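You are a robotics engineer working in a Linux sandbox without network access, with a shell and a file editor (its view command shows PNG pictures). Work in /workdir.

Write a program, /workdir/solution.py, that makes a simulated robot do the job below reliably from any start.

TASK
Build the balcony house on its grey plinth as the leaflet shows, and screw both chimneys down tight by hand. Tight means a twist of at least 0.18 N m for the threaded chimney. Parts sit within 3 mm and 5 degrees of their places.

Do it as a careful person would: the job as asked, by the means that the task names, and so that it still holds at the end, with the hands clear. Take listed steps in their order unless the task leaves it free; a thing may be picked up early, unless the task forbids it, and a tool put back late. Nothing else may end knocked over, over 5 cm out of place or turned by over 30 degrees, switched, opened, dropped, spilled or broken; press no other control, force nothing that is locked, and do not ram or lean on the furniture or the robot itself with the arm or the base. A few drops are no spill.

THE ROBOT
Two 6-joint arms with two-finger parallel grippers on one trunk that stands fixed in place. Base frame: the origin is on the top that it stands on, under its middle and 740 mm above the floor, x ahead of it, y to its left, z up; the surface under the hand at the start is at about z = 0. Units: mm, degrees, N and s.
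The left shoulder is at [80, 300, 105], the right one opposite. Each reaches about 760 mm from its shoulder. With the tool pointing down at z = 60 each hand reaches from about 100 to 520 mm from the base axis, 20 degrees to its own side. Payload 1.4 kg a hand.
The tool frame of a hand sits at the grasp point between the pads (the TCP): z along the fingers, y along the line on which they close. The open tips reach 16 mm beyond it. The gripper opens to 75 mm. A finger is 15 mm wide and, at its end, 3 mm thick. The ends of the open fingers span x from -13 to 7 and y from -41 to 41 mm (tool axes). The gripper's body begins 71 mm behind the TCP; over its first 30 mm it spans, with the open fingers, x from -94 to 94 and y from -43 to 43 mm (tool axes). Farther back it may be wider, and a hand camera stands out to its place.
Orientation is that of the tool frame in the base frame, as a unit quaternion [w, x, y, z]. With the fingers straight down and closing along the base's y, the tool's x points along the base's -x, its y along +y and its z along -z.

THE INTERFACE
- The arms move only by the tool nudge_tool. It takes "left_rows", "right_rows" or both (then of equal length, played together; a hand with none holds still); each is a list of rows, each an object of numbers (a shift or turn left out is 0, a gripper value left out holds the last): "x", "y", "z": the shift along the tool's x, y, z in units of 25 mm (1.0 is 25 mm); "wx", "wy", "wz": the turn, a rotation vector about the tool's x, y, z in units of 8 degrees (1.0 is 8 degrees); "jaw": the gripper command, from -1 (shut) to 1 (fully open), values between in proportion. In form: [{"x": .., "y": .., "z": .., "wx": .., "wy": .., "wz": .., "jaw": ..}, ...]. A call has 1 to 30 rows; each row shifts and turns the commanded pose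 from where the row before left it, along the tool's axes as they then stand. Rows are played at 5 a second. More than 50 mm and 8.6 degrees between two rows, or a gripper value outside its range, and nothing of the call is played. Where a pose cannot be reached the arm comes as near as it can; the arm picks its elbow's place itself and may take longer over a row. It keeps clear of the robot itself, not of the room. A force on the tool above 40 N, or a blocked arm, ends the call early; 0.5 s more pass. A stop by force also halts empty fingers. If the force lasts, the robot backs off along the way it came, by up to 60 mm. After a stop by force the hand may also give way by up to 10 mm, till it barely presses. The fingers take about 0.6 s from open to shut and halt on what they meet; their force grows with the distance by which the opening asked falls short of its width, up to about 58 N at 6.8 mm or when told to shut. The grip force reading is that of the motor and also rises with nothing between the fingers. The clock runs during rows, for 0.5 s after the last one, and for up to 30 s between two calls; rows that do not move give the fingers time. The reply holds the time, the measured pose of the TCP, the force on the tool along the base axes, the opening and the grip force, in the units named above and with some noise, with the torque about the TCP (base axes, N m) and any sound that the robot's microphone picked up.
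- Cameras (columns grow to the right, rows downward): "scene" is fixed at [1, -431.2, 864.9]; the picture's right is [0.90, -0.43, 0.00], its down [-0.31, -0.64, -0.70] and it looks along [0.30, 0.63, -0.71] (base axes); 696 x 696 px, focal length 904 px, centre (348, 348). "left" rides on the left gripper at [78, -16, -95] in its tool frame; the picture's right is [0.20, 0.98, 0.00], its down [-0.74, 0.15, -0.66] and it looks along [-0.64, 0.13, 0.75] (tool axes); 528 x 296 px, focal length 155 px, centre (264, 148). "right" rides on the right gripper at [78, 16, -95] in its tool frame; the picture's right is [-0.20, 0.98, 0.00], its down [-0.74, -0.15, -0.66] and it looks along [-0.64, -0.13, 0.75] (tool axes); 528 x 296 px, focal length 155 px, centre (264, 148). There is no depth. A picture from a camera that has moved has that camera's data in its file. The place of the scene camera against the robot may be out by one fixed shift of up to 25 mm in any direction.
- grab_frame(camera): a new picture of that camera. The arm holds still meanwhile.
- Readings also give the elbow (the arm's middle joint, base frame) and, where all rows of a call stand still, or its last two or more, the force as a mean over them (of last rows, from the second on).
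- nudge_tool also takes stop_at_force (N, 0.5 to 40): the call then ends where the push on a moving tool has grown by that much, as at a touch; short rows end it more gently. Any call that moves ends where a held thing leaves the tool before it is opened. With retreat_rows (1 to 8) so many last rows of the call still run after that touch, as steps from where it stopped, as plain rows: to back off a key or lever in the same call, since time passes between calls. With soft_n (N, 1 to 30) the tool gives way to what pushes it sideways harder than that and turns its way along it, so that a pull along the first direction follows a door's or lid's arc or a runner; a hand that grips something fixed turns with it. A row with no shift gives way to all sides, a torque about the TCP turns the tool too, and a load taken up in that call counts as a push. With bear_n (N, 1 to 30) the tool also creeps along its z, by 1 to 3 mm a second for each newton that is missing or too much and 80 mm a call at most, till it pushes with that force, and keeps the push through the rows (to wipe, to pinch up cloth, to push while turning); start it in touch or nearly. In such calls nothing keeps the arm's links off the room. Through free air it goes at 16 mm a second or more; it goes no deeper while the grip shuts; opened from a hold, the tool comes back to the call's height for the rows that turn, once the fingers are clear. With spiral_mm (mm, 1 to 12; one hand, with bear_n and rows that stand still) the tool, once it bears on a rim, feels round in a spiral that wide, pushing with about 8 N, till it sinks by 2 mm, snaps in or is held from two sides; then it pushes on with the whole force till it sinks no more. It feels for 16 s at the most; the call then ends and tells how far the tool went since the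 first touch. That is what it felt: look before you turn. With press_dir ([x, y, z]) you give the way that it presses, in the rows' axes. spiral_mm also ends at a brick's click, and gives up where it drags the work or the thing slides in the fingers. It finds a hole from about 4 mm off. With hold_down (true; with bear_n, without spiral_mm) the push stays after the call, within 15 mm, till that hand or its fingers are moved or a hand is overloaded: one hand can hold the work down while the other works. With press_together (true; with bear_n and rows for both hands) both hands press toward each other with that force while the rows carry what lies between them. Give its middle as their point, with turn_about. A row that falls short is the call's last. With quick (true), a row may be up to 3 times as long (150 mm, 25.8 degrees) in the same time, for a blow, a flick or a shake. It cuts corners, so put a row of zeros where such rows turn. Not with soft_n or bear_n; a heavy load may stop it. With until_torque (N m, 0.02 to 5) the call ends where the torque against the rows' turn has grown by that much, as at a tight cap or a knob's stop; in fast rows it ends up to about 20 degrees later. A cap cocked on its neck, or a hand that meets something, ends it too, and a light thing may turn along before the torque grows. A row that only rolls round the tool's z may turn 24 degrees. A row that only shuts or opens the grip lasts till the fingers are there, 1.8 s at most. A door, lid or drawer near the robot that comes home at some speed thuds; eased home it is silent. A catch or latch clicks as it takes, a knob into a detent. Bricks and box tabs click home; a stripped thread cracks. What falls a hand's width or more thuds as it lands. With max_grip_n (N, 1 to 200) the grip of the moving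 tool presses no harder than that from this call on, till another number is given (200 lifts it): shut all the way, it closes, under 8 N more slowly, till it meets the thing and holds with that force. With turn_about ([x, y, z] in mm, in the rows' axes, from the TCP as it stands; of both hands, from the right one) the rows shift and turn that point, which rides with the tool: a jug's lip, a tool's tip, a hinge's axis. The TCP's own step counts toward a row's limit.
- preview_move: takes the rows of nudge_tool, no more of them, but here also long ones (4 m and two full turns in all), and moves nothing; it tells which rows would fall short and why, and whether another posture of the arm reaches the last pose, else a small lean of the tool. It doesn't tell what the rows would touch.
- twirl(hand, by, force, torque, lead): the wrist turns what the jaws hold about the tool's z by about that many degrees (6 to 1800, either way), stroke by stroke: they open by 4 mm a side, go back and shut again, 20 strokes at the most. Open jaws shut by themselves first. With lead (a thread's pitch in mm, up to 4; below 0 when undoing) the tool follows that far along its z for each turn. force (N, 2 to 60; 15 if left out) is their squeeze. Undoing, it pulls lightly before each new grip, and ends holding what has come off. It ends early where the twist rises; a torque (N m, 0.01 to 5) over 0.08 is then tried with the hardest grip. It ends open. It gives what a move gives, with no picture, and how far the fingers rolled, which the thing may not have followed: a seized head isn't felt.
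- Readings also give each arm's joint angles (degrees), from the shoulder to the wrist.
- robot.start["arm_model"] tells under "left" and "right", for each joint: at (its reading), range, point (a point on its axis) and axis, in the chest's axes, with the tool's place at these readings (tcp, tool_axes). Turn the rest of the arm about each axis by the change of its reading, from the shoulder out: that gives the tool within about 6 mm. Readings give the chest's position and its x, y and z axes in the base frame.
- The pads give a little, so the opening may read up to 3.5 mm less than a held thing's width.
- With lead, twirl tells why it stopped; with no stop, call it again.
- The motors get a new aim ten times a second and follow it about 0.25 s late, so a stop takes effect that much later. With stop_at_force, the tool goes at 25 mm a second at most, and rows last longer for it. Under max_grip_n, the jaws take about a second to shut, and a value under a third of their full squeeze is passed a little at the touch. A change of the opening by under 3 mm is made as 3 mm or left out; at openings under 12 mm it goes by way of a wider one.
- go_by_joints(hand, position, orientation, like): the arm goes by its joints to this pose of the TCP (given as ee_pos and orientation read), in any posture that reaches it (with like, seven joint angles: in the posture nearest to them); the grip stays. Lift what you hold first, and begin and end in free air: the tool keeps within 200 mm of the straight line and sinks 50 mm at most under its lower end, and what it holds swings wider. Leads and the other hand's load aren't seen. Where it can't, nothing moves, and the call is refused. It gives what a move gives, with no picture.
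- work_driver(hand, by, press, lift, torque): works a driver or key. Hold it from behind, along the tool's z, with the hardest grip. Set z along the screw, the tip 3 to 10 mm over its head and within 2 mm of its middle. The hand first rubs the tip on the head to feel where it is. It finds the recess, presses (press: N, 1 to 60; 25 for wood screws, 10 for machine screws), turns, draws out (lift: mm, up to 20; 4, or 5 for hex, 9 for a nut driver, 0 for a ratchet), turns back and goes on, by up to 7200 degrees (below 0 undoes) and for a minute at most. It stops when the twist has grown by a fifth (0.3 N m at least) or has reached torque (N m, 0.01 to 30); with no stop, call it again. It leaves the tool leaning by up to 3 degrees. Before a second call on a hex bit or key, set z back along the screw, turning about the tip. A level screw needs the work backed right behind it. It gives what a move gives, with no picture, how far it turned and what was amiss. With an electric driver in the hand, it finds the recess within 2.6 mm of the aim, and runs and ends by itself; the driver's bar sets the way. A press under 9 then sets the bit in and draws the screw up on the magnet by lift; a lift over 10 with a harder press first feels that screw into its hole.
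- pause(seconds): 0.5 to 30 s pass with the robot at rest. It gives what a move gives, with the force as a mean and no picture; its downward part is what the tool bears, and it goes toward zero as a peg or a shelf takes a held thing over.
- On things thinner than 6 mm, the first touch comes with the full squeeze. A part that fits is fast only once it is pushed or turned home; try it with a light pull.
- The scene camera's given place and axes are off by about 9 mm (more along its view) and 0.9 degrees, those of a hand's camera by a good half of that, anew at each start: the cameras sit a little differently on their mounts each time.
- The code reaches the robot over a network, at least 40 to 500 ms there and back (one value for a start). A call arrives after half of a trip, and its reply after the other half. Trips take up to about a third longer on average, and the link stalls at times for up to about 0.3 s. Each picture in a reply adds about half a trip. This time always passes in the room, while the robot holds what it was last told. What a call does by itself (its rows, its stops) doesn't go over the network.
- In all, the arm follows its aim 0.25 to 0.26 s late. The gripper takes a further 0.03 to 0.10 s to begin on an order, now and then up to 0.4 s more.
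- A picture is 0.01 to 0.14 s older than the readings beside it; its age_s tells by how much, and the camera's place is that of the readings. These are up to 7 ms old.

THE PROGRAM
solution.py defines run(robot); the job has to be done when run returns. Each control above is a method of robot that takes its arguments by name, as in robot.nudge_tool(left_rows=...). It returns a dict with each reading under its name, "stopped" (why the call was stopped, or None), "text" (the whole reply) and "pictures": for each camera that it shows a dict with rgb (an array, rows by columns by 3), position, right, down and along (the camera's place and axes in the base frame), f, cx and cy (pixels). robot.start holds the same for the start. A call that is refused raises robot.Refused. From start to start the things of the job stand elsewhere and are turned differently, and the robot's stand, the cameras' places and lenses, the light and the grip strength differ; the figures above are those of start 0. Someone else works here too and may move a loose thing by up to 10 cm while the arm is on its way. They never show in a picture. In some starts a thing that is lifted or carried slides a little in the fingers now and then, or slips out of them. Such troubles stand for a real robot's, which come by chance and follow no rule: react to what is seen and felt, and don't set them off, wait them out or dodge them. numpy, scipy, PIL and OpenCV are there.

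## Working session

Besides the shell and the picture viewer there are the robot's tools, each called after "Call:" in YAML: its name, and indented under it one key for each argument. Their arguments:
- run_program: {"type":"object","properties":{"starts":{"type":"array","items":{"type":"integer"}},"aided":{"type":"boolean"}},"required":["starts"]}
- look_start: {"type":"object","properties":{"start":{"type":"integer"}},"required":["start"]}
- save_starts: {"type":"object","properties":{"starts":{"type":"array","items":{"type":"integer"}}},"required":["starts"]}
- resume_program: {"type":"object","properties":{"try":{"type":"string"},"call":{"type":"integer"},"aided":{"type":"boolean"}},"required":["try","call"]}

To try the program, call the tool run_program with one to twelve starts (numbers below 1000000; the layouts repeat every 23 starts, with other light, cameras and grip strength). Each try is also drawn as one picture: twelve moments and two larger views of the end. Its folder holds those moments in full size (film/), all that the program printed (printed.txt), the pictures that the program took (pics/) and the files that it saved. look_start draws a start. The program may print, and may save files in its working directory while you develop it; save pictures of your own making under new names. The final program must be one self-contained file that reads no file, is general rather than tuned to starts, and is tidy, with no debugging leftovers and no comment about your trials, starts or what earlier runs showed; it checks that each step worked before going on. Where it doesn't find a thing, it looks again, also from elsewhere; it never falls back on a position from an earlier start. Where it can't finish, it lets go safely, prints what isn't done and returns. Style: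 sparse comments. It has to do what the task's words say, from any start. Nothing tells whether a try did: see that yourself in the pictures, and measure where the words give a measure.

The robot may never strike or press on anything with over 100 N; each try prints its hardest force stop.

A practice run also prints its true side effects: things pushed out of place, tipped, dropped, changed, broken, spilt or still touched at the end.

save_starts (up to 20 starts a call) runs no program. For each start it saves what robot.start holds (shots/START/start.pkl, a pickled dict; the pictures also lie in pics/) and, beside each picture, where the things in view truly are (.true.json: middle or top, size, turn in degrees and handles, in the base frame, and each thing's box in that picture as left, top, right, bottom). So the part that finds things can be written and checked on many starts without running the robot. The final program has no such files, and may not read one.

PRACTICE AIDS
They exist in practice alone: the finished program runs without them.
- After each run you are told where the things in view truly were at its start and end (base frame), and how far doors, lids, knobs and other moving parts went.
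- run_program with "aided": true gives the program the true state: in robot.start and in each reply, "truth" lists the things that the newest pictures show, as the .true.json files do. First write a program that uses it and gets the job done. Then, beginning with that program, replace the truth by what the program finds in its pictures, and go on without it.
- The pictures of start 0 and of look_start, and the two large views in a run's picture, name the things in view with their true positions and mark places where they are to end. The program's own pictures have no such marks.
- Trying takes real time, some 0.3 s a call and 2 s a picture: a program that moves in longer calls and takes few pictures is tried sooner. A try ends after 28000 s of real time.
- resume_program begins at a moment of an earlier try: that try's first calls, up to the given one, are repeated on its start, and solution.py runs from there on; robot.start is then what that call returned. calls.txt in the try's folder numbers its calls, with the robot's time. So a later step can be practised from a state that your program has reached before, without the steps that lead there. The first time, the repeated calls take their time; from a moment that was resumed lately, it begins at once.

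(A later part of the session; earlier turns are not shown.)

```bash
cd /workdir; wc -l src/*; cat build.py; cat lint.py
```

```text
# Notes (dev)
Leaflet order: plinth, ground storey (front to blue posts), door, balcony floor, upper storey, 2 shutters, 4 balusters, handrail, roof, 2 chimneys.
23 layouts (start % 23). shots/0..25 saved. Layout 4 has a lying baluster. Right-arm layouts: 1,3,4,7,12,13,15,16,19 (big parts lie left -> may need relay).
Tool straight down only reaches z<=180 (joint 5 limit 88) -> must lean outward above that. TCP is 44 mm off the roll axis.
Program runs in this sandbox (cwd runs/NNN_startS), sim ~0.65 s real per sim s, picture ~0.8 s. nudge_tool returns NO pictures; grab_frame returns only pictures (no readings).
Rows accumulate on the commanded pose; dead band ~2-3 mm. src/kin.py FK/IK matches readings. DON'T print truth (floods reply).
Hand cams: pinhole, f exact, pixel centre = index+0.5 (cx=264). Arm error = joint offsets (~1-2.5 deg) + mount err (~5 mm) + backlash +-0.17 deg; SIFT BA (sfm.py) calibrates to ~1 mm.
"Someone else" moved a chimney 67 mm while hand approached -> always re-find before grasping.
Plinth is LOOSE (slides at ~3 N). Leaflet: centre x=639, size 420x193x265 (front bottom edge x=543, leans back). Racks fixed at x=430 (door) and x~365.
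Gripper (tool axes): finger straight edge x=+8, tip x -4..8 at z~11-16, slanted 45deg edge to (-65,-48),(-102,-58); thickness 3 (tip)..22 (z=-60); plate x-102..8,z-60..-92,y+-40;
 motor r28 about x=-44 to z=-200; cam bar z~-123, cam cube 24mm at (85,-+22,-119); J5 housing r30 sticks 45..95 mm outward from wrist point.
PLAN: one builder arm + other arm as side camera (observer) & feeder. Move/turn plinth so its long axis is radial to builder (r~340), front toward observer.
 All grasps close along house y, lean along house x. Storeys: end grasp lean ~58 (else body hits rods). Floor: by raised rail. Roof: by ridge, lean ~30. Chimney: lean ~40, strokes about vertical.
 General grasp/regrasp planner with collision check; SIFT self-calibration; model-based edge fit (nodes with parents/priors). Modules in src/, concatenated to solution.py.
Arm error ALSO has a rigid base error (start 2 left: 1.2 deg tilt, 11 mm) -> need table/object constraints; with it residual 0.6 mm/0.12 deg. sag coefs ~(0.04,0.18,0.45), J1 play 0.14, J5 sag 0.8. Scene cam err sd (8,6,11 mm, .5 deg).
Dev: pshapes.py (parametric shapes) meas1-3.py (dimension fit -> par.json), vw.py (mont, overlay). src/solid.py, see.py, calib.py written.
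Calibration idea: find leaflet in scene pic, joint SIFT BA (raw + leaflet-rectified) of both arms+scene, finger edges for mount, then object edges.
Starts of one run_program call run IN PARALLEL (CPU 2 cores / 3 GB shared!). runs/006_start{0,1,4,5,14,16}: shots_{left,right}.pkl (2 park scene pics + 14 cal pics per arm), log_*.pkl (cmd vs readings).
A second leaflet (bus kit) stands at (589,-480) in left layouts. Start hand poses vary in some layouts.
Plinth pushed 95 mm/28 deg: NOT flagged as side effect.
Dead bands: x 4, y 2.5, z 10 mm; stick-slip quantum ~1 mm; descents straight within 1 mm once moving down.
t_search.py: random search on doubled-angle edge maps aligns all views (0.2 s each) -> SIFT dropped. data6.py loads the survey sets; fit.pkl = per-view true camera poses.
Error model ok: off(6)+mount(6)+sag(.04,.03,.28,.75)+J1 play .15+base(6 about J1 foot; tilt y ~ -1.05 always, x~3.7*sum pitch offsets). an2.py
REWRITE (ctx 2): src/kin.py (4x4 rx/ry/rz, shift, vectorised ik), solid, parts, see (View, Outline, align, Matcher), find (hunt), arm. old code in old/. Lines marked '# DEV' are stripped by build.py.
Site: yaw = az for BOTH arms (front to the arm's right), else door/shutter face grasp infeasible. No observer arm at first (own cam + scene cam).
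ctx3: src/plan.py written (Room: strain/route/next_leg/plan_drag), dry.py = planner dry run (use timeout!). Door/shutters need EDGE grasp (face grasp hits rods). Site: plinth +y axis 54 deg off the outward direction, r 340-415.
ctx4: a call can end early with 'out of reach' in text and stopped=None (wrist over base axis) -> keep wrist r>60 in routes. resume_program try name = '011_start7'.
Screwing (run 014): pitch 1 mm, ~1470 deg to seat, then torque_z reading rises 0.0064 Nm/deg (running 0.04+-0.025, sticking noise 0.07); house turns at 0.45; no crack at 0.46. 90 deg strokes at lean 42 feasible (+-60). Sim ~1.9 s real per sim s with whole house.
   163 src/arm.py
   352 src/find.py
   547 src/job.py
   158 src/kin.py
    82 src/parts.py
   574 src/plan.py
   305 src/see.py
   125 src/solid.py
   338 src/watch.py
  2644 total
import sys,re
def build(mods,extra='',dev=True):
    out=[]
    for m in mods:
        s=open(f'/workdir/src/{m}.py').read()
        s=re.sub(r'^from \w+ import \*\n+','',s,flags=re.M)
        if not dev: s=''.join(l for l in s.splitlines(True) if not l.rstrip().endswith('# DEV'))
        out.append(s.rstrip()+'\n')
    head="import os\nos.environ['OPENBLAS_NUM_THREADS']='1'\n" if dev else ''
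    open('/workdir/solution.py','w').write(head+'\n\n'.join(out)+extra)
ALL='kin solid parts see find arm plan watch job'.split()
if __name__=='__main__':
    a=sys.argv[1:]
    if a and a[0]=='final': build(ALL,dev=False)
    else: build(ALL[:ALL.index(a[0])+1],''.join('\n\n'+open(f).read() for f in a[1:]))
import symtable,builtins,ast,sys,re
src=open('/workdir/solution.py').read()
top=symtable.symtable(src,'s','exec'); G={s.get_name() for s in top.get_symbols() if s.is_assigned() or s.is_imported() or s.is_namespace()}|set(dir(builtins))
def walk(t):
    for s in t.get_symbols():
        if s.is_global() and s.is_referenced() and s.get_name() not in G: print('undefined',t.get_name(),s.get_name())
    for c in t.get_children(): walk(c)
walk(top)
tree=ast.parse(src); defs={n.name for n in ast.walk(tree) if isinstance(n,ast.FunctionDef)}|{n.attr for n in ast.walk(tree) if isinstance(n,ast.Attribute) and isinstance(n.ctx,ast.Store)}
for n in ast.walk(tree):
    if isinstance(n,ast.Attribute) and isinstance(n.value,ast.Name) and n.value.id in('self','arm','part','view') and n.attr not in defs: print('attr',n.lineno,n.attr)
for name in sorted(defs|(G-set(dir(builtins)))):
    if len(re.findall(r'\b'+name+r'\b',src))<2: print('unused',name)
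```

```bash
cd /workdir; cat src/job.py
```

```text
from watch import *

# ---------------------------------------------------------------- handling parts

OVER_ENTRY = 24.0
GRIP_SPREAD = (1.2, 0.4, 1.2, 0.6, 1.5, 0.6)
SLIDE_SPREAD = (6, 0.3, 6, 0.5, 10, 0.5)


class Handler(Watch):
    def __init__(self, robot):
        super().__init__(robot)
        self.leg, self.shove_next, self.sure_hold = None, False, True

    def lose(self, part, why):
        self.forget(part)
        raise Setback(f"the {part.name} {why}")

    def refind(self, part, views):
        """Refines where a loose part lies."""
        before, tries = part.T, []
        for widely in (False, True)[:1 + (len(views) == 1)]:
            part.T = before
            if widely:
                part.loosen(9, 7)
                Matcher(views[0], part.shape.paint[0]).search([part], part, part.spread, self.parts)
            part.ground(2.5, 2.5)
            outlines = align(views, [part], [part] + [view.node for view in views], self.parts, FINE)
            merit = rate(part, [o for o in outlines if o.view is views[-1]], views[-1:], self.parts, 0.5)
            tries.append(((0.3 if merit is None else merit) - 0.04 * widely, part.T))
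        merit, part.T = max(tries, key=lambda t: t[0])
        log("refind", part.name, twist(inv(before) @ part.T), np.array([t[0] for t in tries]), getattr(part, "dbg", 0))  # DEV
        snap("refind" + part.name, views, outlines) if len(views) > 1 or merit < 0.4 else 0  # DEV
        if merit < 0.3 or one_hole_along(part, views, self.parts):
            part.T = before
            self.lose(part, "is not where it was")

    def grip(self, arm, part, take, opening, width):
        """Comes down on a part, looking at it on the way, and shuts the jaws."""
        self.travel(self.use(arm), arm.joints(backed(part.world @ take, TABLE_RISE)), opening)
        planned, views = part.world @ take, [self.look(arm)]
        self.refind(part, views)
        over = min(apply(part.world, part.shape.corners)[:, 2].max() - apply(planned, PAD * UP)[2] + 17, 50)
        if apart(planned, part.world @ take)[0] < 7:
            arm.settle(backed(part.world @ take, over), 2.0)
            views.append(self.look(arm))
            self.refind(part, views)
        tool, within = part.world @ take, min((opening - width) / 6, 1.5)
        if self.take_stock([views[-1], self.scene()]) or len(views) == 1 or apart(planned, tool)[0] > 7:
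            arm.balks += [arm.q] * min(self.setbacks, 2)
            raise Setback("a part has been moved")
        if norm((arm.tool - backed(tool, over))[:2, 3]) > 1.3 * within:
            arm.settle(backed(tool, over), within)
        try:
            arm.settle(tool, 1.0, 12)
        except Setback:
            self.lose(part, "could not be reached")
        log("at grasp", twist(inv(tool) @ arm.tool), (arm.tool - tool)[:3, 3])  # DEV
        arm.jaws(0)
        log("shut", arm.width, width, (arm.tool - tool)[:3, 3])  # DEV
        if not -4.5 < arm.width - width < 3.5:
            arm.jaws(opening)
            self.lose(part, "is not in the fingers as it should be")

    def pick(self, leg):
        arm, part, self.leg, self.sure_hold = leg.arm, leg.part, leg, True
        self.grip(arm, part, leg.take, leg.opening, leg.width)
        off = apply(inv(arm.tool) @ part.world @ leg.take, PAD * UP) * (1, 0, 1)
        part.T, part.parent = shift(-PAD * UP) @ inv(leg.grasp), Node(shift(off), arm.node, GRIP_SPREAD)
        arm.load(part)
        arm.line(shift((CARRY_HEIGHT + 2) * way_up(arm.tool)) @ arm.tool, 10)
        self.measure_hold(arm)

    def slipped(self, arm):
        return arm.held and arm.width < self.leg.width - 5

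    def check_grip(self, arm):
        if self.slipped(arm):
            raise Setback(f"the {arm.held.name} slipped out of the fingers")

    def measure_hold(self, arm, at_house=False):
        """Refines where the held part sits in the fingers, and where the house stands."""
        self.check_grip(arm)
        part, hold, views = arm.held, arm.held.parent, [self.look(arm)]
        if at_house:
            views.append(self.scene())
            self.refind_house(views)
        before, tries = hold.T, []
        for widen in (0, 0.5, 1, 2):
            hold.T = before
            if widen:
                Matcher(views[0], part.shape.paint[0]).search([part], hold, widen * np.array(SLIDE_SPREAD), self.parts)
            hold.put(hold.T, GRIP_SPREAD)
            outlines = align(views[:1], [part], [hold], self.parts, FINE)
            share, amount = agreement(outlines)
            by_chance = 2.5 / max(amount, 5)
            merit = (share - 0.06 * widen - by_chance) * (share > 0.5) if widen else share
            tries.append((merit * amount ** 0.3, hold.T, hold.prior, share + by_chance))
            log("hold try", widen, share, amount, twist(inv(before) @ hold.T), level=2)  # DEV
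            if share > 0.72 - 0.1 * widen - 0.6 * by_chance:
                break
        hold.T, hold.prior, share = max(tries, key=lambda t: t[0])[1:]
        if at_house:
            self.plinth.ground(1.0, 0.6)
            outlines = align(views, [part, *self.house()], [hold, self.plinth, views[1].node], self.parts, FINE[1:])
            from_afar, amount = agreement(outlines, part, views[1])
            share = from_afar if amount > 100 else share
        log("hold", part.name, twist(shift(-PAD * UP) @ hold.T), np.array([t[0] for t in tries]), [np.round(agreement(outlines, part, v), 2) for v in views])  # DEV
        snap("hold" + part.name, views, outlines)  # DEV
        if share < 0.46 and self.sure_hold and self.setbacks < 5:
            self.sure_hold = False
            raise Setback(f"the {part.name} does not sit in the fingers as it should")

    def let_go(self, arm, rise):
        part = arm.held
        part.T, part.parent, part.base = part.world, None, 0.0
        arm.jaws(opening_for(self.leg.width))
        arm.load(None)
        arm.line(backed(arm.tool, rise), 16)

    def tool_for(self, arm, pose):
        return pose @ inv(arm.held.world) @ arm.tool

    def haul(self, arm, tool, droop=0.0):
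        arm.follow(self.low_route(arm, tool, droop))
        self.check_grip(arm)

    def check_room(self, arm, tool, planned, rise):
        """Makes sure that a tool pose still works when it is no longer the planned one."""
        distance, angle = apart(tool, planned)
        if distance > 40 or angle > 25 or max(distance, angle) > 6 and self.strain(
                arm, backed(tool, 2), opening_for(arm.width), self.obstacles(arm), rise) == np.inf:
            raise Setback(f"the {arm.held.name} has slid in the fingers, or its place has moved")

    def lower(self, arm, tool, height, step):
        """Goes down to a height over a tool pose; tells how far short of it the hand stays."""
        arm.line(raised(tool, height), step, touching=True)
        log("lower", height, (arm.tool - raised(tool, height))[:3, 3], rotvec((arm.tool @ inv(tool))[:3, :3]), arm.force)  # DEV
        self.check_grip(arm)
        return arm.tool[2, 3] - tool[2, 3] - height

    def set_down(self, arm, place, rest, droop=0.0):
        """Puts the held part on the table; one that may hang lower than it seems is let go where it touches."""
        part, planned = arm.held, self.tool_for(arm, place)
        self.haul(arm, backed(planned, CARRY_HEIGHT + droop), droop)
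        self.measure_hold(arm)
        tool = self.tool_for(arm, place)
        self.check_room(arm, tool, planned, TABLE_RISE)
        arm.settle(raised(tool, 8 + 1.2 * droop), 2.0)
        for height in np.arange(-2.5 * (bottom(part.name, place) < 1), 1 + droop, 12)[::-1]:
            short = self.lower(arm, tool, height, 5)
            if short > 25:
                break
        if short > 7 and not droop:
            self.reserved = hulls(part.name, place) + self.reserved
            raise Setback(f"something is under the {part.name}")
        arm.ease()
        self.let_go(arm, TABLE_RISE)
        part.T = rest
        self.refind(part, [self.look(arm)])

    def put_aside(self, arm):
        """Sets the held part down wherever that can be done; if its hold was unsure, it is looked for anew."""
        self.measure_hold(arm)
        part, sure, self.sure_hold = arm.held, self.sure_hold, False
        droop = part.shape.radius * (0.3 if sure else 1.1)
        for height, spare in itertools.product((0, 4, 10, 20), (False, True)):
            places, rested, cost = self.free_places(part, 400, spare)
            places, rise = raised(places, height), max(TABLE_RISE, CARRY_HEIGHT + droop)
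            cost += self.strain(arm, self.tool_for(arm, places), opening_for(arm.width), self.obstacles(arm), rise)
            if (cost < np.inf).any():
                self.set_down(arm, places[cost.argmin()], rested[cost.argmin()], droop)
                return None if sure else self.forget(part)
        raise Setback(f"found no place to put the {part.name} down")

    def put_straight_down(self):
        """Sets a part for which no place was found on whatever is under it."""
        for arm in (arm for arm in self.arms if arm.held):
            points = apply(arm.held.world, skin(arm.held.name))
            drops = np.linspace(0, points[:, 2].min(), 60)
            touches = gaps(points - drops[:, None, None] * UP, 0, self.things([arm.held])) < 1
            arm.line(raised(arm.tool, -drops[touches].min(initial=drops[-1])), 5, touching=True)
            self.let_go(arm, TABLE_RISE)

    def work_loose(self, part):
        """Has a part that can't be gripped looked for anew; every other time it or a neighbour is pushed into the open."""
        self.shove_next = not self.shove_next
        near = [p for p in self.loose() if norm(p.middle - part.middle) < p.shape.radius + part.shape.radius + 20]
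        near.sort(key=lambda p: norm(p.middle - part.middle))
        shove = not self.shove_next and next(filter(None, map(self.plan_shove, near)), None)
        if shove:
            part, arm, tool, slide = shove
            log("SHOVE", part.name, part.middle, slide, arm.hand, tool[:3, 3], tool[:3, 2])  # DEV
            self.travel(self.use(arm), arm.joints(backed(tool, TABLE_RISE)), 0)
            arm.settle(raised(tool, 20), 1.5)
            arm.settle(tool, 1.0, 10)
            arm.line(shift(slide) @ tool, 4, touching=True)
            arm.line(backed(shift(slide - 4 * unit(slide)) @ tool, TABLE_RISE))
            part.T = shift(slide) @ part.T
        self.lose(part, "lay where it could not be gripped")


# ---------------------------------------------------------------- the job

FEEL_RADII = 0.75 * np.sqrt([0, *range(17)])
# A held chimney looks so much nearer to the hand's camera than it is.
CHIMNEY_NEARER = 0.6
SEAT_PLAY = 2.2
# The balusters can lean so far in their holes, and take the handrail along.
RAIL_LEAN, RAIL_PLAY = 6.0, 1.9
THREAD_START = 4.5
STROKE = 90.0
SNUG, TIGHT = 0.12, 0.31
MOST_SETBACKS = 12


class Job(Handler):
    def __init__(self, robot):
        super().__init__(robot)
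        self.drag, self.fitted, self.tight, self.amiss = None, {}, set(), set()
        self.turned = collections.Counter()

    def fit(self, leg, step):
        """Brings the held part over its guide, feels it in and lowers it to its seat."""
        arm, part = leg.arm, leg.part
        planned = self.seat(step) @ leg.twin @ leg.grasp

        def seated():
            tool = self.tool_for(arm, self.seat(step) @ leg.twin)
            release = max(step.release + planned[2, 3] - tool[2, 3], step.release) if step.release else 0
            self.check_room(arm, raised(tool, release), raised(planned, step.release), step.entry - release + 10)
            return tool, release or -2.5

        self.haul(arm, raised(seated()[0], step.entry + OVER_ENTRY))
        self.measure_hold(arm, True)
        inside = max(step.entry - 10, -2.5)
        inward = CHIMNEY_NEARER * (step.name == "chimney") * unit((arm.foot - planned[:3, 3]) * (1, 1, 0))
        for k, radius in enumerate(FEEL_RADII * (1 + self.setbacks % 3 / 4)):
            arm.settle(raised(seated()[0], step.entry + 7), 1.5, 8)
            self.measure_hold(arm, True)
            tool, end = seated()
            tool = shift(inward + radius * rz(137.5 * (k + self.setbacks))[:3, 0]) @ tool
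            arm.settle(raised(tool, step.entry + 4), 0.5, 8)
            self.dev_relative(part, step)  # DEV
            if self.lower(arm, tool, inside, 4) < (8.3 if step.name == "chimney" else 5):
                break
            arm.line(raised(tool, step.entry + 10), 8)
        else:
            raise Setback(f"the {part.name} would not go in")
        for height in np.linspace(inside, end, math.ceil(abs(inside - end) / 45) + 1)[1:]:
            if self.lower(arm, tool, height, 9) > 14:
                break
        arm.ease()
        self.dev_relative(part, step)  # DEV

    def seat(self, step):
        return self.named(step.host)[0].world @ shift(step.seat)

    def gauge(self, arm, step, heights):
        """Tells how high over its seat a fitted part stands; None if it is not on its guide."""
        part, level = self.fitted[step].part, (inv(self.plinth.world) @ self.seat(step))[2, 3]
        seated = raised(part.T, level - part.T[2, 3])
        for again in range(3):
            part.T, tries = seated, []
            views = self.views_of(part.middle, 2, 260) if again else [self.look(arm)]
            views.append(self.scene())
            self.refind_house(views, part)
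            for height, lean in [(0, k * RAIL_LEAN) for k in BOTH if step.name == "handrail"] + [(h, 0) for h in heights]:
                guess = turned_about(seated[:3, 3] - 34 * UP, np.array([lean, 0, 0])) @ raised(seated, height)
                part.put(guess, (0.5, 0.5, 3, 0.6, 0.6, 6 if step.name == "chimney" else 0.5))
                outlines = align(views, [part], [part], self.parts, FINE[1:])
                merit = rate(part, outlines, views, self.parts) or 0
                tries.append((merit * agreement(outlines)[1] ** 0.3, merit, part.T))
                if height > 4 + step.release and max(t[1] for t in tries) > 0.62:
                    break
            _, merit, part.T = max(tries, key=lambda t: t[0])
            high = part.T[2, 3] - level
            log("gauge", part.name, twist(inv(seated) @ part.T), merit, [(round(t[1], 2), round(t[2][2, 3] - level, 1)) for t in tries[:4]], getattr(part, "dbg", 0))  # DEV
            snap("gauge" + part.name, views, [Outline(v, part, self.parts) for v in views])  # DEV
            self.dev_relative(part, step)  # DEV
            if one_hole_along(part, views, self.parts):
                continue
            if merit > 0.35 if again else merit > 0.45 and high < rest_height(step) + SEAT_PLAY:
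                return high
        return None

    def confirm(self, step):
        """Sees that a part has gone home; helps it down if it hasn't, and rights a handrail that leans."""
        leg = self.fitted[step]
        arm, part = leg.arm, leg.part
        for last in (False, False, False, True):
            high = self.gauge(arm, step, np.arange(0, step.entry + 2, 3.5))
            if high is None:
                del self.fitted[step]
                self.lose(part, "is not in its place")
            high -= rest_height(step)
            aside = abs((inv(self.seat(step)) @ part.world)[1, 3]) * (step.name == "handrail")
            if high < SEAT_PLAY and aside < RAIL_PLAY:
                part.T = raised(part.T, -high)
                return self.amiss.discard(step)
            if aside >= RAIL_PLAY:
                part.T = raised(inv(self.plinth.world) @ self.seat(step) @ leg.twin, max(high, 0))
            on_top = part.shape.high[0, 2] - apply(leg.grasp, PAD * UP)[2] + 8
            tool = raised(part.world @ leg.grasp, on_top if step.release else 0)
            opening = 0 if step.release else opening_for(leg.width + 1.5 * aside)
            if last or self.strain(arm, tool, opening, self.things([part]), 45) == np.inf:
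                return self.amiss.add(step)
            self.travel(self.use(arm), arm.joints(raised(tool, 45)), opening)
            arm.settle(tool, 0.8, 8)
            arm.jaws(0)
            if high >= SEAT_PLAY:
                self.lower(arm, tool, -high - 6, 4)
                arm.ease()
            arm.jaws(opening)
            arm.line(raised(arm.tool, 50))

    def screw(self, step):
        """Gives a chimney some strokes, and small steps once it grows snug, till it is tight."""
        arm, part = self.use(self.builder()), self.fitted[step].part
        width = PINCHES["chimney"][0][2]
        opening, outward = opening_for(width), heading(part.middle - arm.foot)

        def tools(yaw, height=0.0):
            return shift(part.middle + (7 + height) * UP) @ rz(yaw) @ ry(180 - lean) @ shift(-PAD * UP)

        def swing(a, b, height, **options):
            arc = np.linspace(a, b, math.ceil(abs(b - a) / 7.6 + 0.01) + 1)[1:]
            return arm.play(arm.joints(tools(arc, height)), touching=height < 0, **options)

        ways = []
        for lean, start in itertools.product(TURNING_LEAN + np.array([0, -7, 7, 14]), outward + np.arange(15, 76, 15)):
            arc = tools(start - np.linspace(0, STROKE, 7))
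            ways.append((self.strain(arm, arc, opening, self.things([part]), 35).max(), lean, start))
        cost, lean, start = min(ways, key=lambda way: way[0])
        if cost == np.inf:
            raise Setback("there is no room to turn the chimney")
        yaw = start - (start - heading(part.world[:, 0])) % 45
        self.travel(arm, arm.joints(tools(yaw, 35)), opening)
        arm.settle(tools(yaw, 20), 2.0)
        twists = []
        for stroke in range(6):
            if stroke:
                swing(yaw, start, 0)
                yaw = start
            if norm((arm.tool - tools(yaw))[:3, 3] * (1, 1, 0.4)) > 1.6:
                arm.settle(tools(yaw), 1.2, 12)
            arm.jaws(0)
            if abs(arm.width - width) > 5.5:
                raise Setback("the chimney is not between the fingers")
            first = heading(arm.tool[:, 2])
            if not twists or twists[-1] < SNUG:
                swing(yaw, start - STROKE, -2, until_torque=SNUG)
                twists.append(arm.torque[2])
                yaw += wrap(heading(arm.tool[:, 2]) - yaw)
            while yaw > start - STROKE + 3 and not is_tight(twists):
                swing(yaw, yaw - 7.5, -2)
                twists.append(arm.torque[2])
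                yaw -= 7.5
            if twists[-1] > SNUG:
                arm.ease()
            angle = wrap(first - heading(arm.tool[:, 2]))
            part.T = raised(part.T @ rz(-angle), -angle / 360)
            self.turned[step] += angle
            log("stroke", self.turned[step], arm.width, np.array(twists[-8:]), (arm.tool - tools(yaw))[:3, 3])  # DEV
            arm.jaws(opening)
            if is_tight(twists):
                break
        arm.line(raised(arm.tool, 35))
        high = self.gauge(arm, step, (0, 2.2, THREAD_START))
        if high is None:
            del self.fitted[step], self.turned[step]
            self.lose(part, "has come off its rod")
        if is_tight(twists):
            if high > 3 and self.turned[step] < 900:
                raise Setback("the chimney binds before it is down")
            self.tight.add(step)
        elif self.turned[step] > 3000:
            raise Setback("the chimney does not come tight")

    def slide_plinth(self):
        drag, plinth = self.drag, self.plinth
        arm, opening = drag.arm, opening_for(drag.width)
        self.grip(arm, plinth, drag.grasp, opening, drag.width)
        grasp = inv(plinth.world) @ arm.tool
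        tools = drag.path @ grasp
        arm.play(arm.joints(np.concatenate([straight(a, b, 4)[1:] for a, b in zip(tools, tools[1:])])), touching=True)
        lag = (tools[-1] - arm.tool)[:3, 3].clip(-15, 15) * (1, 1, 0)
        log("lag", lag)  # DEV
        if norm(lag) > 5:
            arm.line(shift(lag) @ tools[-1], 4, touching=True)
        arm.ease()
        plinth.T, self.drag, self.reserved = arm.tool @ inv(grasp), None, self.reserved[-2:]
        log("dragged", twist(inv(drag.path[-1]) @ plinth.T), arm.width)  # DEV
        arm.jaws(opening)
        arm.line(raised(arm.tool, TABLE_RISE))
        self.refind_house([self.look(arm), self.scene()])

    def prepare_site(self):
        if self.drag is None:
            self.drag = self.plan_drag(self.plinth)
            self.reserved = [hulls("plinth", T)[0] for T in self.drag.path] + [
                capsule(np.eye(4), self.drag.path[-1][:3, 3], self.drag.arm.foot, 45)]
            log("drag planned", apart(self.drag.path[0], self.drag.path[-1]))  # DEV
        in_way = [p for p in self.loose() if not p.racked and sweep_gaps(self.drag.path[None, 1:], p)[0] < 6]
        if in_way:
            self.carry(self.next_leg(in_way[0]))
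        else:
            self.slide_plinth()

    def carry(self, leg, step=None):
        log("LEG", leg.part.name, leg.arm.hand, "final" if leg.final else leg.place[:2, 3], "pinch", apply(leg.grasp, PAD * UP), "lean", np.degrees(np.arccos(-leg.grasp[2, 2])), self.dbg)  # DEV
        self.pick(leg)
        if not leg.final:
            place = leg.place @ leg.twin
            self.check_room(leg.arm, self.tool_for(leg.arm, place), place @ leg.grasp, TABLE_RISE)
            return self.set_down(leg.arm, place, leg.rest @ leg.twin)
        try:
            self.fit(leg, step)
        except Setback:
            if not self.slipped(leg.arm) or norm((leg.part.world - self.seat(step))[:2, 3]) > 25:
                raise
        self.let_go(leg.arm, min(step.entry + OVER_ENTRY, 60))
        self.adopt(leg, step)

    def adopt(self, leg, step):
        part, seat, self.fitted[step] = leg.part, self.seat(step), leg
        twin = rz(heading((inv(seat) @ part.T)[:, 0])) if step.name == "chimney" else leg.twin
        part.T, part.parent = inv(self.plinth.world) @ seat @ twin, self.plinth
        self.confirm(step)

    def undone(self):
        return [step for step in STEPS if step not in (self.tight if step.name == "chimney" else self.fitted)]

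    def advance(self, step):
        if not self.surveyed:
            return self.survey()
        if step in self.fitted:
            return self.screw(step)
        parts = [part for part in self.loose() if part.name == step.name]
        if not parts:
            raise Setback(f"the {step.name} is not to be found")
        if not self.fitted and not self.handy(self.plinth, 7):
            return self.prepare_site()
        seat = self.seat(step)
        part = min(parts, key=lambda p: norm(p.middle - seat[:3, 3]) - 1000 * bool(self.leg and p is self.leg.part))
        if part.name in FRONTED and not part.plain and self.leg and part is self.leg.part:
            part.base = None
            return self.make_sure([part], self.views_of(part.middle, 3, 260))
        level = raised(part.world, seat[2, 3] - part.world[2, 3])
        distance, angle = apart(level, seat @ twins(step.name))
        if self.leg and self.leg.final and self.leg.part.name == step.name and self.setbacks < 4 and (
                distance[0] < 3 and angle.min() < (23 if step.name == "chimney" else 10)):
            return self.adopt(self.leg._replace(part=part), step)
        self.carry(self.next_leg(part, raised(seat, step.release), step.entry - step.release + OVER_ENTRY), step)

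    def clear_hands(self):
        for arm in self.arms:
            if arm.held:
                arm.jaws(0)
            if self.slipped(arm):
                self.forget(arm.held)
                arm.load(None)
            cramped = self.clearance(arm, arm.q[None], arm.width, self.obstacles(arm), self.unknown_height)[0] < 8
            if cramped and not arm.held:
                arm.jaws(opening_for(arm.width) if arm.squeeze > 5 else arm.width)
                arm.line(backed(arm.tool, np.clip(self.unknown_height + 30 - arm.tool[2, 3], 50, 130)), 14)
            if arm.held:
                arm.line(raised(arm.tool, 20), 10)
                self.put_aside(arm)

    def recover(self, step):
        """Frees the hands after a setback, and finds the house and the parts again."""
        self.drag = None
        self.clear_hands()
        if not self.surveyed:
            return
        fell = self.just_lost
        if not fell and self.named("plinth"):
            self.refind_house(self.views_of(self.plinth.middle, 2, 300) + [self.scene()])
        self.search({step.name} - {part.name for part in self.loose()} if step not in self.fitted else ())
        rail, balusters = ([s for s in self.fitted if s.name == name] for name in ("handrail", "baluster"))
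        for easily_upset in (rail or balusters) * fell:
            self.confirm(easily_upset)

    def build(self):
        shaken, left = False, len(STEPS)
        for _ in range(200):
            checkpoint(self)  # DEV
            if len(self.undone()) < left:
                self.setbacks, left = 0, len(self.undone())
            if not left or self.setbacks > MOST_SETBACKS:
                break
            try:
                if shaken:
                    self.recover(self.undone()[0])
                shaken = False
                try:
                    self.advance(self.undone()[0])
                except Stuck as stuck:
                    self.work_loose(stuck.part)
            except Exception as why:
                print("Setback:", why)
                log(traceback.format_exc()) if not isinstance(why, Setback) else 0  # DEV
                log("SETBACK", why); versus_truth(self)  # DEV
                self.setbacks, shaken = self.setbacks + 1, True

    def look_over(self):
        """Sees from the front that the fitted parts are still in their places."""
        arm, front = self.use(self.builder()), apply(self.plinth.world, (0, -50, 110))
        postures, ways = self.lookouts(arm, front, 330)
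        sight = unit(apply_all(inv(arm.model(postures)[-1] @ arm.mount()), front[None])[:, 0])
        self.travel(arm, postures[(ways @ self.plinth.world[:3, 1] + abs(sight[:, 1] + 0.45)).argmin()], FULLY_OPEN)
        views = [self.look(arm), self.scene()]
        self.refind_house(views)
        outlines = align(views, self.house(), [view.node for view in views], self.parts, FINE[2:])
        for step, leg in self.fitted.items():
            merit = rate(leg.part, outlines, views, self.parts, 0.5)
            log("look over", step.name, merit, getattr(leg.part, "dbg", 0), level=2)  # DEV
            if merit is not None and merit < 0.12:
                self.amiss.add(step)
        snap("over", views, outlines)  # DEV

    def finish(self):
        actions = [self.clear_hands, self.clear_hands, self.put_straight_down if self.undone() else self.look_over]
        for action in actions + [functools.partial(self.park, arm) for arm in self.arms]:
                action()
        left = [f"{step.name} not quite home" for step in self.amiss] + [
            f"{step.name} not {'tight' if step in self.fitted else 'fitted'}" for step in self.undone()]
        print("Not done: " + ", ".join(left) if left else "The house is built and both chimneys are tight.")
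    def dev_relative(self, part, step): relative_truth(self, part, step)  # DEV


def rest_height(step):
    return THREAD_START if step.name == "chimney" else 0.0


def is_tight(twists):
    """Tight by two readings in a row, or by a lasting lower one when the house turns along."""
    return sum(twists[-2:]) > 2 * TIGHT or len(twists) > 4 and min(twists[-5:]) > 0.22


def run(robot):
    cv2.setNumThreads(1)
    job = Job(robot)
    job.build()
    job.finish()
```

```bash
cd /workdir; grep -E "LEG|SETBACK|HEARD" runs/044_start201/log.txt | cut -c1-200 | head -40
```

```text
[84 172s cpu23] LEG ground storey left [244.91 466.17] pinch [42.    1.65 54.  ] lean 0.0 [ 1.   31.01  0.    0.  ]
[107 205s cpu24] LEG ground storey left final pinch [-54.     1.65  40.  ] lean 56.0 [ 0.   16.26  0.    0.  ]
[115 214s cpu24] HEARD left hand out of reach, approached as far as the arm can: row 2 (row 2: the arm would meet the robot's body; short by 10.0 mm and 0.0 degrees)
[115 214s cpu24] SETBACK the ground storey could not be reached
[140 267s cpu40] LEG ground storey left final pinch [-54.     1.65  40.  ] lean 42.0 [ 0.   17.87  0.    0.  ]
[148 293s cpu41] HEARD left hand out of reach, approached as far as the arm can: row 2 (row 2: the arm would meet the robot's body; short by 11.0 mm and 0.0 degrees)
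[148 293s cpu41] SETBACK the ground storey could not be reached
[170 341s cpu52] LEG ground storey left final pinch [-54.     1.65  40.  ] lean 56.0 [ 1.  25.7  0.   0. ]
[176 358s cpu53] HEARD left hand out of reach, approached as far as the arm can: row 2 (row 2: the arm would meet the robot's body; short by 11.0 mm and 0.0 degrees)
[176 358s cpu53] SETBACK the ground storey could not be reached
[199 414s cpu66] LEG ground storey left final pinch [-54.     1.65  52.  ] lean 42.0 [ 1.   28.18  0.    0.  ]
[209 439s cpu66] HEARD left hand out of reach, approached as far as the arm can: row 2 (row 2: the arm would meet the robot's body; short by 4.0 mm and 0.0 degrees)
[209 439s cpu66] SETBACK the ground storey could not be reached
[231 488s cpu80] LEG ground storey left [ 188.09 -130.88] pinch [-42.     1.65  54.  ] lean 28.0 [ 2.   31.04  0.    0.  ]
[249 521s cpu81] LEG ground storey left final pinch [-54.     1.65  40.  ] lean 56.0 [ 0.   16.19  0.    0.  ]
[285 560s cpu82] LEG door left final pinch [ 0.  0. 56.] lean 56.0 [ 0. 17.  0.  0.]
[325 602s cpu83] LEG floor left final pinch [ 36.  -37.5  17.2] lean 35.0 [ 0.   18.37  0.    0.  ]
[356 644s cpu85] LEG upper storey left [380.21 466.21] pinch [60.    1.65 40.  ] lean 28.0 [ 2.   33.95  0.    0.  ]
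[377 674s cpu86] LEG upper storey left final pinch [-15.   0.  54.] lean 56.0 [ 0.   16.16  0.    0.  ]
[408 708s cpu88] LEG shutter left final pinch [ 0.  0. 56.] lean 49.0 [ 0.   16.71  0.    0.  ]
[443 748s cpu89] LEG shutter left final pinch [ 0.  0. 56.] lean 63.0 [ 0.   20.95  0.    0.  ]
[482 790s cpu91] LEG baluster left final pinch [ 0.  0. 22.] lean 14.0 [ 0.   15.27  0.    0.  ]
[519 838s cpu94] LEG baluster left final pinch [ 0.  0. 22.] lean 28.0 [ 0.   16.01  0.    0.  ]
[548 871s cpu96] LEG baluster left final pinch [ 0.  0. 22.] lean 42.0 [ 0.  19.1  0.   0. ]
[577 905s cpu99] LEG baluster right final pinch [ 0.  0. 22.] lean 28.0 [ 1.   25.43  0.    0.  ]
[603 942s cpu105] LEG handrail left final pinch [ 0.   0.  10.4] lean 21.0 [ 0.   17.55  0.    0.  ]
[639 987s cpu108] LEG roof left final pinch [-22.   0.  32.] lean 56.0 [ 0.   18.59  0.    0.  ]
[679 1034s cpu110] LEG chimney left final pinch [ 0.  0. 20.] lean 42.0 [ 0.   13.52  0.    0.  ]
[687 1043s cpu111] SETBACK the chimney is not where it was
[712 1106s cpu126] LEG chimney left final pinch [ 0.  0. 20.] lean 42.0 [ 0.   14.27  0.    0.  ]
[879 1394s cpu139] LEG chimney left final pinch [ 0.  0. 20.] lean 42.0 [ 0.   13.65  0.    0.  ]
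```

```bash
cd /workdir; python build.py final; python lint.py; python -c "import ast;ast.parse(open('solution.py').read())"; wc -l solution.py; grep -nE "DEV|open\(|truth|pickle|log\(|snap\(|import os" solution.py | head; cp solution.py old/solution_045.py; rm -rf old/src_045; cp -r src old/src_045; diff old/solution_041.py solution.py; ls STOP resume.txt 2>&1; df -h /workdir | tail -1
```

```text
2584 solution.py
406:    return np.log(rgb + np.float32(8)) @ OPPONENT.T
630:        odds = np.log(view.paints(lookup(view.rgb, uv))[paints, np.arange(len(uv))] + 0.05)
862c862
<     _, merit, best = second if lead < -1 / min(len(views), 3) else first
---
>     _, merit, best = second if lead < -1 / np.clip(len(views), 1, 3) else first
2109a2110
>             arm.balks += [arm.q] * min(self.setbacks, 2)
ls: cannot access 'STOP': No such file or directory
resume.txt
/dev/vda        252G   25G   57G  31% /
```

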